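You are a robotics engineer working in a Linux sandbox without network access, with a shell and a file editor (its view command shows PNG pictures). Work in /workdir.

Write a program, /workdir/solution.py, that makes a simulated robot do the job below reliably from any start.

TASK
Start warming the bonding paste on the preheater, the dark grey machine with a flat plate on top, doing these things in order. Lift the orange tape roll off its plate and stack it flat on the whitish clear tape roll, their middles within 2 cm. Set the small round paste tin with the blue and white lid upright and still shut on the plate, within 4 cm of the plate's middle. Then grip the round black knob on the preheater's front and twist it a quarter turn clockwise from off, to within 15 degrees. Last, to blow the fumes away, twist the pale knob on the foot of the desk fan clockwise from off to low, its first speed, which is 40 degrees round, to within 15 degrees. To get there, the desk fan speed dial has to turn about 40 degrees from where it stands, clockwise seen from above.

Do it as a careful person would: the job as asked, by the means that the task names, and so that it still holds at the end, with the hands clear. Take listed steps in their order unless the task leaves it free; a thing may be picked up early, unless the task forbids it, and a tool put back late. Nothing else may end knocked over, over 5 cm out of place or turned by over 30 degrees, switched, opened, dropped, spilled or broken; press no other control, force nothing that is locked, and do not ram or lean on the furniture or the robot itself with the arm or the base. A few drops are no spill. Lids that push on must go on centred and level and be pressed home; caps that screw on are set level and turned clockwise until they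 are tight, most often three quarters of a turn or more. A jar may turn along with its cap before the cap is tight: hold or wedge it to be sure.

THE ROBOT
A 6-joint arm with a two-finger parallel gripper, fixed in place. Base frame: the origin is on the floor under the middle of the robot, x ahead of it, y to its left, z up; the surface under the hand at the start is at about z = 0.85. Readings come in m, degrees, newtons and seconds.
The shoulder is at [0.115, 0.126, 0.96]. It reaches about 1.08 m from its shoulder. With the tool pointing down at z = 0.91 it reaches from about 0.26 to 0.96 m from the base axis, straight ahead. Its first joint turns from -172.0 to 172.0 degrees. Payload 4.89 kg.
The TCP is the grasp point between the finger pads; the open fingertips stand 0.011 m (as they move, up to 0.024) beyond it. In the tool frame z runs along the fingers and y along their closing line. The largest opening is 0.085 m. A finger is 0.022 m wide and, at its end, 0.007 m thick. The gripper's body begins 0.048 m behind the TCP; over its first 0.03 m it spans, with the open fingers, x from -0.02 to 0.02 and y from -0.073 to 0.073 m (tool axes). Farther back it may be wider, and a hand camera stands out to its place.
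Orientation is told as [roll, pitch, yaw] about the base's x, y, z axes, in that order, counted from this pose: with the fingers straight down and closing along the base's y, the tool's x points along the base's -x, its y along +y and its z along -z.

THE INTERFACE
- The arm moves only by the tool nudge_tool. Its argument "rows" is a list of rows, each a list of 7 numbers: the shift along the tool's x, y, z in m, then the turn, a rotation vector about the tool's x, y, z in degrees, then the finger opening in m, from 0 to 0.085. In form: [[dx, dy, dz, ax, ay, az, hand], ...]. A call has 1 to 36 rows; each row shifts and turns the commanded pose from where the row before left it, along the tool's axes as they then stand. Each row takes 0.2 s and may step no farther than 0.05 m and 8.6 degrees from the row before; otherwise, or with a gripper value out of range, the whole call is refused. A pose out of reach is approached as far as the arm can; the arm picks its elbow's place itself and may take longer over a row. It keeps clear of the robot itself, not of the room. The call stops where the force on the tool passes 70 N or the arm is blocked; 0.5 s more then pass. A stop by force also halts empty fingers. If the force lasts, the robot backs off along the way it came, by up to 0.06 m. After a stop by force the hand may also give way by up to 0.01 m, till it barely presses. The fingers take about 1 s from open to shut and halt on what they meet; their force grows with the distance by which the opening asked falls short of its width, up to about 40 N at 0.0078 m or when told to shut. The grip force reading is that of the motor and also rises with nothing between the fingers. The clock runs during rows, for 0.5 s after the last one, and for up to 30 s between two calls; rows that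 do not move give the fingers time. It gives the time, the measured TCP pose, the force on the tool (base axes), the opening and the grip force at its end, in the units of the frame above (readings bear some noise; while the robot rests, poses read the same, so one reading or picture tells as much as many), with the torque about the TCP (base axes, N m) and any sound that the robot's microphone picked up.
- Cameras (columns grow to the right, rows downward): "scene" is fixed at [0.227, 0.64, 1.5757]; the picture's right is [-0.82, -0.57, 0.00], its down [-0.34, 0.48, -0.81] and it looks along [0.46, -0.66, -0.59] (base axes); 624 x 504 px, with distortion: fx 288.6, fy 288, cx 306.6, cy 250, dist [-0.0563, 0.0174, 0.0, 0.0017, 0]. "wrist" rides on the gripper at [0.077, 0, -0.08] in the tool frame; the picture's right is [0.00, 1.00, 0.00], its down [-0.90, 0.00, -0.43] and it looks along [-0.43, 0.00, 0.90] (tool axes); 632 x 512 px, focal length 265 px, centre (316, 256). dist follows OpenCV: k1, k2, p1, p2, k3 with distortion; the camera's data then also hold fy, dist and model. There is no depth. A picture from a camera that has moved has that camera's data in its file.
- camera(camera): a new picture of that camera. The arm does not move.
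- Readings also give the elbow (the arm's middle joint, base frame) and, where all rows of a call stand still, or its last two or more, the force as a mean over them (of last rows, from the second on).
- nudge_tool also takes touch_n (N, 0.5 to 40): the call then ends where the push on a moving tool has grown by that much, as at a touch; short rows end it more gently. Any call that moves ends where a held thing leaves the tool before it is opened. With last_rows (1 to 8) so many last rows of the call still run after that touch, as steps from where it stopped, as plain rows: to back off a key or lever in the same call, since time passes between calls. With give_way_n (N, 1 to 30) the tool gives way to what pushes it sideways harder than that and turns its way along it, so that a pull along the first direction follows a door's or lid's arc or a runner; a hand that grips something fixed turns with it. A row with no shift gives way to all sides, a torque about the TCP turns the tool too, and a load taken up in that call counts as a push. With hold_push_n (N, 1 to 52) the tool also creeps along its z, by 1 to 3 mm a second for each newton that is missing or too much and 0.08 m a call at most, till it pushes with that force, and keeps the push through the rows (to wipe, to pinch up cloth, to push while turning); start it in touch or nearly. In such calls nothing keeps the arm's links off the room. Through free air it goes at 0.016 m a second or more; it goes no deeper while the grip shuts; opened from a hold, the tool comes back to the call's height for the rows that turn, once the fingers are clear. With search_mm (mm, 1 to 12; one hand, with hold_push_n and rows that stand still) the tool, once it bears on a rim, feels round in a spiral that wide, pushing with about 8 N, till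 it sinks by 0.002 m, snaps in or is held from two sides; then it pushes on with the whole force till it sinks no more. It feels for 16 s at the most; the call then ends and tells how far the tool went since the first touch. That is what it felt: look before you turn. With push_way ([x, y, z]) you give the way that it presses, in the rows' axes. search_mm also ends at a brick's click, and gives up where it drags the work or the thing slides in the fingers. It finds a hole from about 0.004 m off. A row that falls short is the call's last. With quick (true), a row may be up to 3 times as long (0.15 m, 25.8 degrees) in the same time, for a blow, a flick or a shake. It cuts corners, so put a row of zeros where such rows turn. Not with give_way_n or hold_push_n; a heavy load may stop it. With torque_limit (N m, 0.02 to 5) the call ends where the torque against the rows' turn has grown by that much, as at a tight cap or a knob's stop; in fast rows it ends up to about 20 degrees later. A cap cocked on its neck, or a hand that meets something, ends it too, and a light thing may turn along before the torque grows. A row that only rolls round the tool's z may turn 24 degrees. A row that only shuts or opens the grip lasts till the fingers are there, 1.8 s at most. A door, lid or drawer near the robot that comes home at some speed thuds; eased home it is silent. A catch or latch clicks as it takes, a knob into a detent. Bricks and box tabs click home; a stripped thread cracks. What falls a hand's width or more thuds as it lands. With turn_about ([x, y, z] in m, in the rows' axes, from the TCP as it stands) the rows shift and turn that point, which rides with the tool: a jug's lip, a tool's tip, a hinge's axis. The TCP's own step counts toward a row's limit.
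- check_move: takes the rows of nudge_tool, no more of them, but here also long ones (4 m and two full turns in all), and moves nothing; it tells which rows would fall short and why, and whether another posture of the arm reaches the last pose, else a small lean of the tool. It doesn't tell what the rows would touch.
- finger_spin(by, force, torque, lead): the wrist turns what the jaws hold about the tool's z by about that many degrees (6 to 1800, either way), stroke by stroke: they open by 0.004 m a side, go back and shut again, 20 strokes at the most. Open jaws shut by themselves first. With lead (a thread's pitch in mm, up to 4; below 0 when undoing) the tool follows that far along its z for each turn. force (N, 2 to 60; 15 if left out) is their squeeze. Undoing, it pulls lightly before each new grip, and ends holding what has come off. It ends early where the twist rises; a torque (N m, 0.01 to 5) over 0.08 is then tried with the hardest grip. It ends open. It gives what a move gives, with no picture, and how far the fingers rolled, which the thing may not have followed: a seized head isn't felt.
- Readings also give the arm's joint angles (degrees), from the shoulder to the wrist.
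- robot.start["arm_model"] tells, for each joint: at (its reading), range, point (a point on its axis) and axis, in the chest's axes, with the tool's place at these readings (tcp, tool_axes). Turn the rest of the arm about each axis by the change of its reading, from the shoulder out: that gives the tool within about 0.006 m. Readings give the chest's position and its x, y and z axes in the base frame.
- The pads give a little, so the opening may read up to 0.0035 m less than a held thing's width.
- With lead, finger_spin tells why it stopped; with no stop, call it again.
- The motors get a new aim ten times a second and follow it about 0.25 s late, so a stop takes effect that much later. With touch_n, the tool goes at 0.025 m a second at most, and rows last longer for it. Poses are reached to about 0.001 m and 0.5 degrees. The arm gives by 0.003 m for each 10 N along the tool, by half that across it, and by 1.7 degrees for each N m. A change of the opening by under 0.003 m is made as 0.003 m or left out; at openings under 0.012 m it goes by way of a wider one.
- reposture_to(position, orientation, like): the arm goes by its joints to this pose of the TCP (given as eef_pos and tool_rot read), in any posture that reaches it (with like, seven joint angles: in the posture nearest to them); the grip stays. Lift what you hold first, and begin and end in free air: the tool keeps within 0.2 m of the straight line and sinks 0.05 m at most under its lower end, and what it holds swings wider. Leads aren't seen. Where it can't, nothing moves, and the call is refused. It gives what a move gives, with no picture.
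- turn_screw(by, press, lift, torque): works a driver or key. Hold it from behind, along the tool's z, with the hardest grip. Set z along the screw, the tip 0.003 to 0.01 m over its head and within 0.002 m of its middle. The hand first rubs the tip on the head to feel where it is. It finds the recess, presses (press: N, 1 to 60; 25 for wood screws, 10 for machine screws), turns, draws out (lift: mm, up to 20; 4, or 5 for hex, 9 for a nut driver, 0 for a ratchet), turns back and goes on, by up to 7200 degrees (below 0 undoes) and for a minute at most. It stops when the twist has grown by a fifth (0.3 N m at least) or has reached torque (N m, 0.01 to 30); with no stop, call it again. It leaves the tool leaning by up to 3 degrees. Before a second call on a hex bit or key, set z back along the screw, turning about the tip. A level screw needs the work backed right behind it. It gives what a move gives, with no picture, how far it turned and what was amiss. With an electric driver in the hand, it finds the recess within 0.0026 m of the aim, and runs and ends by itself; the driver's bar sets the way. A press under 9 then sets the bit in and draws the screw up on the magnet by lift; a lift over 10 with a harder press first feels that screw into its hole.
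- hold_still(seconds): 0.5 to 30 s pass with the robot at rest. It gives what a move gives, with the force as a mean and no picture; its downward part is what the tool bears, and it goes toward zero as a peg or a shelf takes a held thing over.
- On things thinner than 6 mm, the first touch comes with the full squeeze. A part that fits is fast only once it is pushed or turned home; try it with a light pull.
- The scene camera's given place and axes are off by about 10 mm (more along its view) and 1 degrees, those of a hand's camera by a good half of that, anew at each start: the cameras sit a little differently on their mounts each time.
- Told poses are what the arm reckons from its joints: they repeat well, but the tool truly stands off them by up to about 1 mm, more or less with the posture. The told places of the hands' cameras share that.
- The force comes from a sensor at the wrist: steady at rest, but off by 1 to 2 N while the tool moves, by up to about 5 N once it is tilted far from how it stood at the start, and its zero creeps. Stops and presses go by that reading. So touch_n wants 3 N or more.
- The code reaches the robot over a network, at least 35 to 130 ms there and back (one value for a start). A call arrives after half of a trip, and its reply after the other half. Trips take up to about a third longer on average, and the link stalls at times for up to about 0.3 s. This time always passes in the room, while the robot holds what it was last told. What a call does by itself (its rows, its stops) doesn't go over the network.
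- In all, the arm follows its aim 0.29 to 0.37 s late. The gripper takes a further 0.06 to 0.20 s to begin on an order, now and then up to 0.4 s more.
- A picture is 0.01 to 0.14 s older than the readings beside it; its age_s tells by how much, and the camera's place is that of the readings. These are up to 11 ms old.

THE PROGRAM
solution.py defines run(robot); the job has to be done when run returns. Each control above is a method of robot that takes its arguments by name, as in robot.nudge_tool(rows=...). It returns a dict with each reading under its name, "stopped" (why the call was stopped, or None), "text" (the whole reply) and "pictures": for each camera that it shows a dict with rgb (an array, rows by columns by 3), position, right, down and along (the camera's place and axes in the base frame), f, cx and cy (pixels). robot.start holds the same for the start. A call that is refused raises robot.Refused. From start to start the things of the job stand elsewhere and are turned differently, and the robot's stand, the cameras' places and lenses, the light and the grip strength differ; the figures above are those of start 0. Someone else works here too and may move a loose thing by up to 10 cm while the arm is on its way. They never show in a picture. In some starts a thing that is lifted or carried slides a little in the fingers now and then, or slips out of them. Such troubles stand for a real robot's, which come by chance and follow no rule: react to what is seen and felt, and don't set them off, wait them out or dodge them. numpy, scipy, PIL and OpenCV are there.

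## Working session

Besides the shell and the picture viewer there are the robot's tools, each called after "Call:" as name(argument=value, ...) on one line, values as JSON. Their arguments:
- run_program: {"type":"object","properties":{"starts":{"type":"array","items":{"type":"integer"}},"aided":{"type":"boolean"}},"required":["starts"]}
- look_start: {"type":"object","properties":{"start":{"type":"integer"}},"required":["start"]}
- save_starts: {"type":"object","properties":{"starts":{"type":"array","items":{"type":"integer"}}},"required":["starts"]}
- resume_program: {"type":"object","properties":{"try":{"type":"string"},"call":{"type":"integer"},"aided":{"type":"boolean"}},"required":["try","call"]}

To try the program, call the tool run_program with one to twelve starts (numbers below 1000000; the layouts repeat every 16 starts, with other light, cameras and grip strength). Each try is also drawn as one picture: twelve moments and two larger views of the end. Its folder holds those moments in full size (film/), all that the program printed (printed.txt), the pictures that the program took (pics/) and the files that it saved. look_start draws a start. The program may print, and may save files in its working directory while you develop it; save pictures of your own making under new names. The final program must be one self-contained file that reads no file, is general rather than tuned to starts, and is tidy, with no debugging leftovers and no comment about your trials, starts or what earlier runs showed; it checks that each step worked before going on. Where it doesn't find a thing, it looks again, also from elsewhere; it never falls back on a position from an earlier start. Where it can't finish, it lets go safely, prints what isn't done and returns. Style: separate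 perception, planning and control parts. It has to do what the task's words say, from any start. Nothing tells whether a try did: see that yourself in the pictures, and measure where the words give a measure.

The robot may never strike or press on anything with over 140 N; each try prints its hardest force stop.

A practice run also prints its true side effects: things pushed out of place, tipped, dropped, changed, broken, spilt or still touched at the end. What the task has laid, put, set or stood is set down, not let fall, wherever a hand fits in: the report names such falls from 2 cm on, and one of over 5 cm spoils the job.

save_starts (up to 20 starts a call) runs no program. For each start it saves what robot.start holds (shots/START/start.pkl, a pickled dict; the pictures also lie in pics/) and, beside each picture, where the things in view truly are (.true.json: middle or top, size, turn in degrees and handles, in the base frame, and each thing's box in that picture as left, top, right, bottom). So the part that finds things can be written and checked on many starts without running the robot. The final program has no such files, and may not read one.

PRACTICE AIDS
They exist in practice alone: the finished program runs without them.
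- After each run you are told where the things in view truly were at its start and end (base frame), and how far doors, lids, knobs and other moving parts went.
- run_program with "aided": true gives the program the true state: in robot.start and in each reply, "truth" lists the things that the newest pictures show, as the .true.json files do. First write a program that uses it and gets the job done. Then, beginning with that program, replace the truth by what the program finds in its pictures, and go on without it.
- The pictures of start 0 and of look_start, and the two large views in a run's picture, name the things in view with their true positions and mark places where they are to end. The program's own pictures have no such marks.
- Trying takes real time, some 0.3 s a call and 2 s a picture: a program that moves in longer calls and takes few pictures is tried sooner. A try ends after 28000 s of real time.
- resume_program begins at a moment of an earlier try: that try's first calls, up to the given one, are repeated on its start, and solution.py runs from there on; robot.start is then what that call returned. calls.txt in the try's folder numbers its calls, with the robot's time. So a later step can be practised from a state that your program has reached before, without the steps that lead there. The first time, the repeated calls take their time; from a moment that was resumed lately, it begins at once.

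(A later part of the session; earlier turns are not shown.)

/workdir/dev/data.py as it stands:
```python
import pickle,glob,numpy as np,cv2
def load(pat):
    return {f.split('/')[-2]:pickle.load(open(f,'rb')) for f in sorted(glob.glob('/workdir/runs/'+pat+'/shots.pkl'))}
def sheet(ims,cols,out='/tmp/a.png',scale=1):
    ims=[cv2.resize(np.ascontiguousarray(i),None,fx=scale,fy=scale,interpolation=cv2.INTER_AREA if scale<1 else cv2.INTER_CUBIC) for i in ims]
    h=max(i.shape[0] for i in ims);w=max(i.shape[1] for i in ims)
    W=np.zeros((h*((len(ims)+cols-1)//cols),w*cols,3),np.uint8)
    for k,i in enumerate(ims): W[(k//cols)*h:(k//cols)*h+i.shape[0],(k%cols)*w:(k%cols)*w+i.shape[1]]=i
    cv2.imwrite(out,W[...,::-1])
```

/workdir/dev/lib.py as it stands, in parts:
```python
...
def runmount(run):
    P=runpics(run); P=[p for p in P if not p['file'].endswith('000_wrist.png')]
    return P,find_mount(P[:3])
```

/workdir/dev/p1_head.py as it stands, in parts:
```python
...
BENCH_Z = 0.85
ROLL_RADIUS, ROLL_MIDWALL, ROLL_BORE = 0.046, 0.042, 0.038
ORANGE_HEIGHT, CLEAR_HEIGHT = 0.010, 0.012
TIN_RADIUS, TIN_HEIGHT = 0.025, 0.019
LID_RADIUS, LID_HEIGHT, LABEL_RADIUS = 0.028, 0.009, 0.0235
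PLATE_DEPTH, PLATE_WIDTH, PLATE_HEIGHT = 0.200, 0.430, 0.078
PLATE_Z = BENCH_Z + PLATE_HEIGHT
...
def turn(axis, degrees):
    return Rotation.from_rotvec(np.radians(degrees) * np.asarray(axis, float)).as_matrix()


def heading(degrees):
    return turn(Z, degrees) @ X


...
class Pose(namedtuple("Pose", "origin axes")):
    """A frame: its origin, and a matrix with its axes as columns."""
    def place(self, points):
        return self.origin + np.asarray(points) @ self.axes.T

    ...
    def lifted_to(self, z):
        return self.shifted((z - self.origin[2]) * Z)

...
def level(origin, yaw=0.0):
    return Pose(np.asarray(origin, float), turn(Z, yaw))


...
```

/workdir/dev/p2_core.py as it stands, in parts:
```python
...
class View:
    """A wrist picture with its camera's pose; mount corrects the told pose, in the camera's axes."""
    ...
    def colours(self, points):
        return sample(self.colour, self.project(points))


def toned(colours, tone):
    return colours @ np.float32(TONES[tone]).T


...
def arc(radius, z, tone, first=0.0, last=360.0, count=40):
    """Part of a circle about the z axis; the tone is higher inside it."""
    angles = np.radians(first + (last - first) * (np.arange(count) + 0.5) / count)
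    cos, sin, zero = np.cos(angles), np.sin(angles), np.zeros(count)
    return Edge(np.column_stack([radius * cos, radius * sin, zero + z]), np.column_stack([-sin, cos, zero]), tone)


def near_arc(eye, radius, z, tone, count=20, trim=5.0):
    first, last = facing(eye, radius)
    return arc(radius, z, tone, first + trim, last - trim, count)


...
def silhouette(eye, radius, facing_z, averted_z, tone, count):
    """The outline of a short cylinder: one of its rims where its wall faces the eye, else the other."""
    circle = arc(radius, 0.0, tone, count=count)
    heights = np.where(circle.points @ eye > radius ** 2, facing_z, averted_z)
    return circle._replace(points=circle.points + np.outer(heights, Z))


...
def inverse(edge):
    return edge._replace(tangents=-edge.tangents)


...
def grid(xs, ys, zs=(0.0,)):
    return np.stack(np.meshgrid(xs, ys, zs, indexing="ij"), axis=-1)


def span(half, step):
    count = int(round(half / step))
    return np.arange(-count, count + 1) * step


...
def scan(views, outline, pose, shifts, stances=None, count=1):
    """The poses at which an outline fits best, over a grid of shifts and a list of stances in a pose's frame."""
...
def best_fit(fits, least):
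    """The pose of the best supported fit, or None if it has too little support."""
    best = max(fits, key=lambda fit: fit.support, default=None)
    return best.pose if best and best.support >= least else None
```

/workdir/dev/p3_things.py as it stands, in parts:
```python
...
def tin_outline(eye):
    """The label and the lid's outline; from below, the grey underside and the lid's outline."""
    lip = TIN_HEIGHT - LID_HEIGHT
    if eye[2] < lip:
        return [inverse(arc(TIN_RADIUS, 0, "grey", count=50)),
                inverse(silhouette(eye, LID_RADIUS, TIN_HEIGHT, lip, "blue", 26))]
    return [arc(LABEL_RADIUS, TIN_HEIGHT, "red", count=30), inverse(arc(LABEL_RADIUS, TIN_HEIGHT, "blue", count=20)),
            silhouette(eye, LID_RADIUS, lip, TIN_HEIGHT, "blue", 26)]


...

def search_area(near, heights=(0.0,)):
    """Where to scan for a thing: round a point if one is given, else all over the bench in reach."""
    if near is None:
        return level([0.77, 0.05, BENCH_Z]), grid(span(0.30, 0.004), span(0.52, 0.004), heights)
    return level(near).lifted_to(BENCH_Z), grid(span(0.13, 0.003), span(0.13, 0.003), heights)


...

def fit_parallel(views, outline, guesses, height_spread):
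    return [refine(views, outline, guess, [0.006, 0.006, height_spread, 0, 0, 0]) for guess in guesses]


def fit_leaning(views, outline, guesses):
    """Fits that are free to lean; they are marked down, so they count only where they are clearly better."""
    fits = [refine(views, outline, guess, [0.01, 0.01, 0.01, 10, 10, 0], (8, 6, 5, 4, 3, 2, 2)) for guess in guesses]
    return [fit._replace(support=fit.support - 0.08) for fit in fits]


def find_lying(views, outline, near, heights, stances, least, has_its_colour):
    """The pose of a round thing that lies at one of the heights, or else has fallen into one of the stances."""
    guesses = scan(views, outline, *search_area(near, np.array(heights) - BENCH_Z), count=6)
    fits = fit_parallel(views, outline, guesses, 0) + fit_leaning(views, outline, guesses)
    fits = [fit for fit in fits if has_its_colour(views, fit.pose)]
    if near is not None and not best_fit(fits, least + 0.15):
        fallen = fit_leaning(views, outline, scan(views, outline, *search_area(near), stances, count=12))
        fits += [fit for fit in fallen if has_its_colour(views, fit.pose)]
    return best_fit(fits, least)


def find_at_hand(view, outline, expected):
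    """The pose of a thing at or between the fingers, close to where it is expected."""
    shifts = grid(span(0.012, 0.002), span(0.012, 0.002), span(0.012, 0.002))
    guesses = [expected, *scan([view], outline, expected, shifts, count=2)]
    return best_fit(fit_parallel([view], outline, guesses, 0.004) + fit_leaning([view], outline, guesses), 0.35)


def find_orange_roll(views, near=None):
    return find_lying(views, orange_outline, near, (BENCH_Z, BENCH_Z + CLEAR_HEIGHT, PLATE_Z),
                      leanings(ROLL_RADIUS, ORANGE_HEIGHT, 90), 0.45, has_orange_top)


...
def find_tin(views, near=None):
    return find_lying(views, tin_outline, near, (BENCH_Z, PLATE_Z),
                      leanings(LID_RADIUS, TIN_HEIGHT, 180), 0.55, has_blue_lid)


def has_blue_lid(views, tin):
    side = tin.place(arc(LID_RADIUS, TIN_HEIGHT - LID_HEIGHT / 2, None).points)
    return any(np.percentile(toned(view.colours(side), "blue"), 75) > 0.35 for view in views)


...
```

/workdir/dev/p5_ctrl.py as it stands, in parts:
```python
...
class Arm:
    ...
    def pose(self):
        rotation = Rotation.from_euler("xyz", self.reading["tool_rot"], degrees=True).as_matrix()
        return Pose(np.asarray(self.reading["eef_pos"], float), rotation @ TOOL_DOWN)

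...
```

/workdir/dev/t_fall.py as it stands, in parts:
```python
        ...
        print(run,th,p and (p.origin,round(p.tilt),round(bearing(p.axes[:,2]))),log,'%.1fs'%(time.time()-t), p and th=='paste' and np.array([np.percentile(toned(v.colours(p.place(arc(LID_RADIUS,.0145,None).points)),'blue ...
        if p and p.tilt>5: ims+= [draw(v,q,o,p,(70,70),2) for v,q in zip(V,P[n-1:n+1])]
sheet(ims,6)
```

View /tmp/a.png

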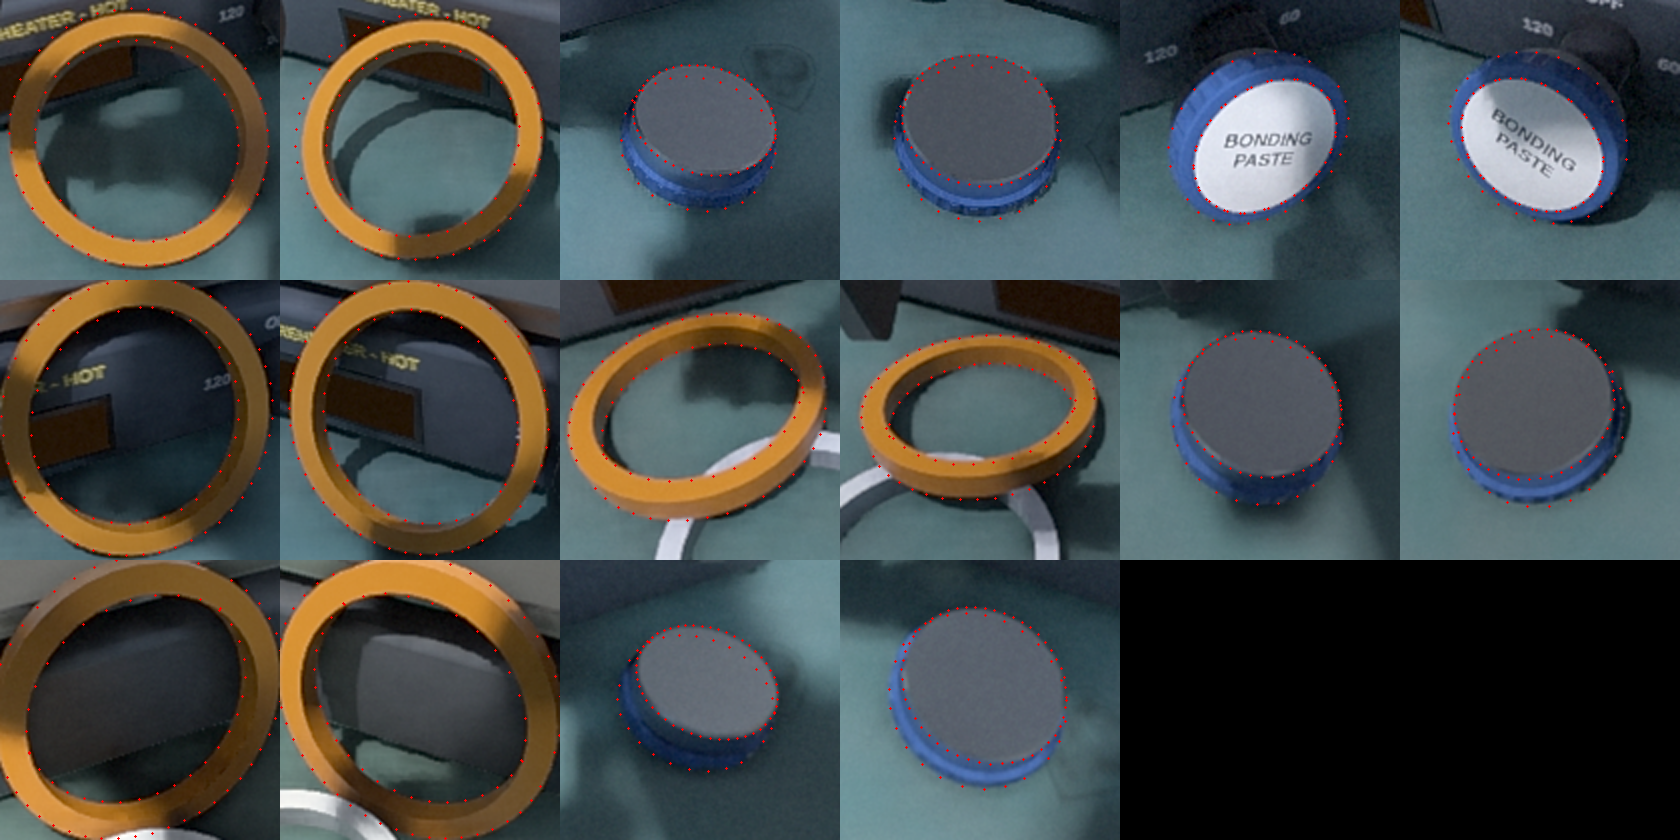

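```bash
cd /workdir/dev && python3 - <<'E'
p=open('p3_things.py').read()
p=p.replace('''        return [inverse(arc(TIN_RADIUS, 0, "grey", count=50)),
                inverse(silhouette(eye, LID_RADIUS, TIN_HEIGHT, lip, "blue", 26))]''','''        return [inverse(silhouette(eye, TIN_RADIUS, lip, 0, "grey", 50)),
                inverse(near_arc(eye, LID_RADIUS, TIN_HEIGHT, "blue", 26))]''').replace("from below, the grey underside and the lid's outline.","from below, the grey body and the near side of the lid.")
open('p3_things.py','w').write(p)
E
python3 t_fall.py '009_start20[1246]' | grep paste
cat > v.py <<'E'
from lib import *
np.set_printoptions(precision=2,suppress=True,linewidth=150)
for d in sorted(glob.glob('/workdir/runs/00[5-9]*')):
    run=d.split('/')[-1]
    try: P,M=runmount(run)
    except Exception as e: continue
    O=[View(p,M) for p in P[:3]]
    g=scan(O,tin_outline,*search_area(None),count=1); f=fit_parallel(O,tin_outline,g,0)[0]
    print(run[4:],'%.2f'%f.support,np.array([np.percentile(toned(v.colours(f.pose.place(arc(LID_RADIUS,.0145,None).points)),'blue'),75) for v in O]),end=' | ')
E
python3 v.py
```

```text
009_start201 paste (array([ 0.703, -0.056,  0.869]), 175, -153) [(0.36, 0), (0.66, 0.43)] 9.1s [0.732 0.724]
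009_start202 paste (array([0.743, 0.056, 0.873]), 68, -180) [(0.28, 0), (0.81, 0.51)] 10.0s [0.756 0.716]
009_start204 paste (array([0.764, 0.046, 0.868]), 169, -143) [(0.33, 0), (0.66, 0.33)] 7.6s [0.641 0.678]
009_start206 paste (array([ 0.723, -0.021,  0.869]), 171, 164) [(0.36, 0), (0.61, 0.53)] 6.8s [0.673 0.673]
start100 0.90 [0.61 0.68 0.63] | start105 0.98 [0.6  0.67 0.69] | start112 0.90 [0.65 0.7  0.7 ] | start113 0.97 [0.67 0.72 0.72] | start114 0.92 [0.52 0.58 0.6 ] | start115 0.98 [0.63 0.68 0.61] | start117 0.90 [0.58 0.67 0.7 ] | start118 0.96 [0.65 0.67 0.66] | start119 0.92 [0.76 0.75 0.69] | start120 0.94 [0.66 0.72 0.68] | start122 0.97 [0.58 0.6  0.63] | start123 0.84 [0.58 0.68 0.67] | start124 0.72 [0.61 0.65 0.6 ] | start125 0.98 [0.72 0.75 0.72] | start117 0.92 [0.59 0.66 0.67] | start123 0.86 [0.61 0.7  0.67] | start13 0.97 [0.56 0.64 0.62] | start200 0.96 [0.66 0.65 0.64] | start201 0.97 [0.67 0.73 0.74] | start202 0.97 [0.67 0.72 0.71] | start203 0.98 [0.71 0.76 0.73] | start204 0.93 [0.6  0.65 0.61] | start205 0.97 [0.47 0.49 0.48] | start206 0.75 [0.58 0.57 0.63] | start207 0.96 [0.73 0.71 0.73] | 
numpy/_core/fromnumeric.py:3860: RuntimeWarning: Mean of empty slice.
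  return _methods._mean(a, axis=axis, dtype=dtype,
numpy/_core/_methods.py:144: RuntimeWarning: invalid value encountered in scalar divide
  ret = ret.dtype.type(ret / rcount)
```

```bash
cd /workdir/dev && python3 - <<'E'
p=open('p3_things.py').read()
old=p[p.index('def search_area('):p.index('def fit_parallel(')]
p=p.replace(old,'''def search_area(near):
    """Where to scan for a thing: round a point if one is given, else all over the bench in reach."""
    if near is None:
        return level([0.77, 0.05, BENCH_Z]), grid(span(0.30, 0.004), span(0.52, 0.004))
    return level(near).lifted_to(BENCH_Z), grid(span(0.13, 0.003), span(0.13, 0.003))


def leanings(radius, height, most):
    """The stances in which a fallen round thing may rest on its rim, tilted by up to `most`."""
    stances = []
    for tilt in range(15, most + 1, 15):
        sin, cos = np.sin(np.radians(tilt)), np.cos(np.radians(tilt))
        stances += [Pose((radius * sin + height * max(0, -cos)) * Z, turn(heading(azimuth), tilt))
                    for azimuth in np.linspace(0, 360, round(24 * sin), endpoint=False)]
    return stances


''')
old=p[p.index('def find_lying('):p.index('def find_at_hand(')]
p=p.replace(old,'''def find_lying(views, outline, near, flat, fallen, least, has_its_colour):
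    """The pose of a round thing in one of the flat stances or, failing a good fit, of the fallen ones."""
    guesses = scan(views, outline, *search_area(near), flat, count=6)
    fits = fit_parallel(views, outline, guesses, 0) + fit_leaning(views, outline, guesses)
    fits = [fit for fit in fits if has_its_colour(views, fit.pose)]
    if near is not None and not best_fit(fits, least + 0.15):
        guesses = scan(views, outline, *search_area(near), fallen, count=12)
        fits += [fit for fit in fit_leaning(views, outline, guesses) if has_its_colour(views, fit.pose)]
    return best_fit(fits, least)


''')
p=p.replace('''    return find_lying(views, orange_outline, near, (BENCH_Z, BENCH_Z + CLEAR_HEIGHT, PLATE_Z),
                      leanings(ROLL_RADIUS, ORANGE_HEIGHT, 90), 0.45, has_orange_top)''','''    flat = [level(height * Z) for height in (0, CLEAR_HEIGHT, PLATE_HEIGHT)]
    return find_lying(views, orange_outline, near, flat, leanings(ROLL_RADIUS, ORANGE_HEIGHT, 90), 0.45, has_orange_top)''')
p=p.replace('''    return find_lying(views, tin_outline, near, (BENCH_Z, PLATE_Z),
                      leanings(LID_RADIUS, TIN_HEIGHT, 180), 0.55, has_blue_lid)''','''    flat = [level(0 * Z), level(PLATE_HEIGHT * Z), Pose(TIN_HEIGHT * Z, turn(Y, 180))]
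    return find_lying(views, tin_outline, near, flat, leanings(LID_RADIUS, TIN_HEIGHT, 165), 0.55, has_blue_lid)''')
p=p.replace('"blue"), 75) > 0.35','"blue"), 75) > 0.3')
open('p3_things.py','w').write(p)
E
sed -i 's/(70,70),2)/(50,50),3)/' t_fall.py; python3 t_fall.py '009_start20[146]' | grep paste
```

```text
009_start201 paste (array([ 0.703, -0.056,  0.869]), 175, -164) [(0.69, 0), (0.69, 0.43)] 7.0s [0.753 0.695]
009_start204 paste (array([0.764, 0.047, 0.868]), 169, -141) [(0.67, 0), (0.67, 0.31)] 7.3s [0.633 0.678]
009_start206 paste (array([ 0.721, -0.02 ,  0.869]), 180, 0) [(0.67, 0), (0.67, 0.37)] 7.3s [0.71  0.539]
```

View /tmp/a.png

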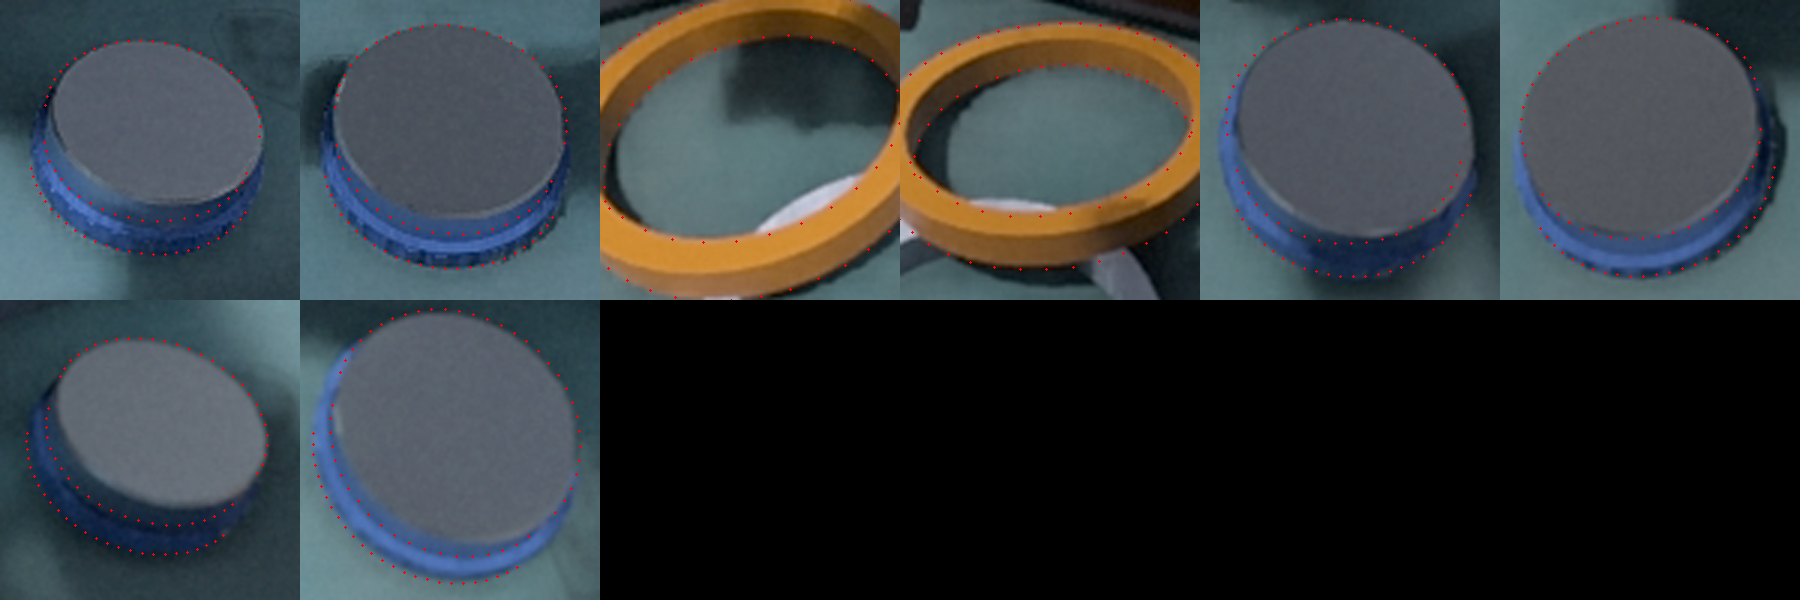

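```bash
cd /workdir/dev && cat > v.py <<'E'
from lib import *
np.set_printoptions(precision=4,suppress=True,linewidth=150)
for run,c in [(201,(.702,-.056)),(204,(.762,.046)),(206,(.721,-.02))]:
    L=open('/workdir/runs/009_start%d/log.txt'%run).read()
    n=int(re.search(r'DROP paste.*?pic (\d+)',L,re.S)[1])
    P,M=runmount('009_start%d'%run); V=[View(p,M) for p in P[n-1:n+1]]
    g=Pose(np.array([*c,.869]),turn(Y,180))
    for r in(.024,.0245,.025):
      for tone in('grey','any'):
        def o(eye): return [inverse(arc(r,0,tone,count=50)),inverse(near_arc(eye,LID_RADIUS,TIN_HEIGHT,'blue',26))]
        a=fit_parallel(V,o,[g],0)[0]; b=fit_leaning(V,o,[g])[0]
        print(run,r,tone,a.pose.origin,'%.2f'%a.support,b.pose.origin,'%.2f %.0f'%(b.support,b.pose.tilt))
E
python3 v.py
```

```text
201 0.024 grey [ 0.7025 -0.0568  0.869 ] 0.63 [ 0.7011 -0.0566  0.8691] 0.61 174
201 0.024 any [ 0.7024 -0.0567  0.869 ] 0.72 [ 0.7009 -0.0565  0.8695] 0.69 175
201 0.0245 grey [ 0.702  -0.0571  0.869 ] 0.67 [ 0.7012 -0.0567  0.869 ] 0.72 176
201 0.0245 any [ 0.7019 -0.057   0.869 ] 0.74 [ 0.7009 -0.0565  0.8694] 0.69 177
201 0.025 grey [ 0.7014 -0.0566  0.869 ] 0.76 [ 0.7014 -0.0565  0.8688] 0.68 178
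201 0.025 any [ 0.7014 -0.0564  0.869 ] 0.75 [ 0.7012 -0.0562  0.8691] 0.68 179
204 0.024 grey [0.762  0.0447 0.869 ] 0.59 [0.7603 0.0452 0.869 ] 0.58 171
204 0.024 any [0.7619 0.0451 0.869 ] 0.67 [0.7604 0.0455 0.8691] 0.68 173
204 0.0245 grey [0.7612 0.0445 0.869 ] 0.65 [0.7608 0.045  0.8682] 0.69 174
204 0.0245 any [0.7611 0.0447 0.869 ] 0.72 [0.7609 0.0451 0.8682] 0.72 175
204 0.025 grey [0.761  0.0447 0.869 ] 0.69 [0.7613 0.0448 0.8674] 0.75 177
204 0.025 any [0.761 0.045 0.869] 0.71 [0.7614 0.045  0.8675] 0.76 177
206 0.024 grey [ 0.7218 -0.0205  0.869 ] 0.62 [ 0.72   -0.0196  0.8695] 0.70 172
206 0.024 any [ 0.7217 -0.0204  0.869 ] 0.69 [ 0.7204 -0.0199  0.8688] 0.78 173
206 0.0245 grey [ 0.7214 -0.0203  0.869 ] 0.68 [ 0.7207 -0.0199  0.8684] 0.74 175
206 0.0245 any [ 0.7209 -0.0204  0.869 ] 0.69 [ 0.7208 -0.0203  0.868 ] 0.81 175
206 0.025 grey [ 0.7207 -0.0203  0.869 ] 0.71 [ 0.7209 -0.0204  0.8679] 0.82 177
206 0.025 any [ 0.7206 -0.0202  0.869 ] 0.74 [ 0.721  -0.0207  0.8677] 0.79 178
```

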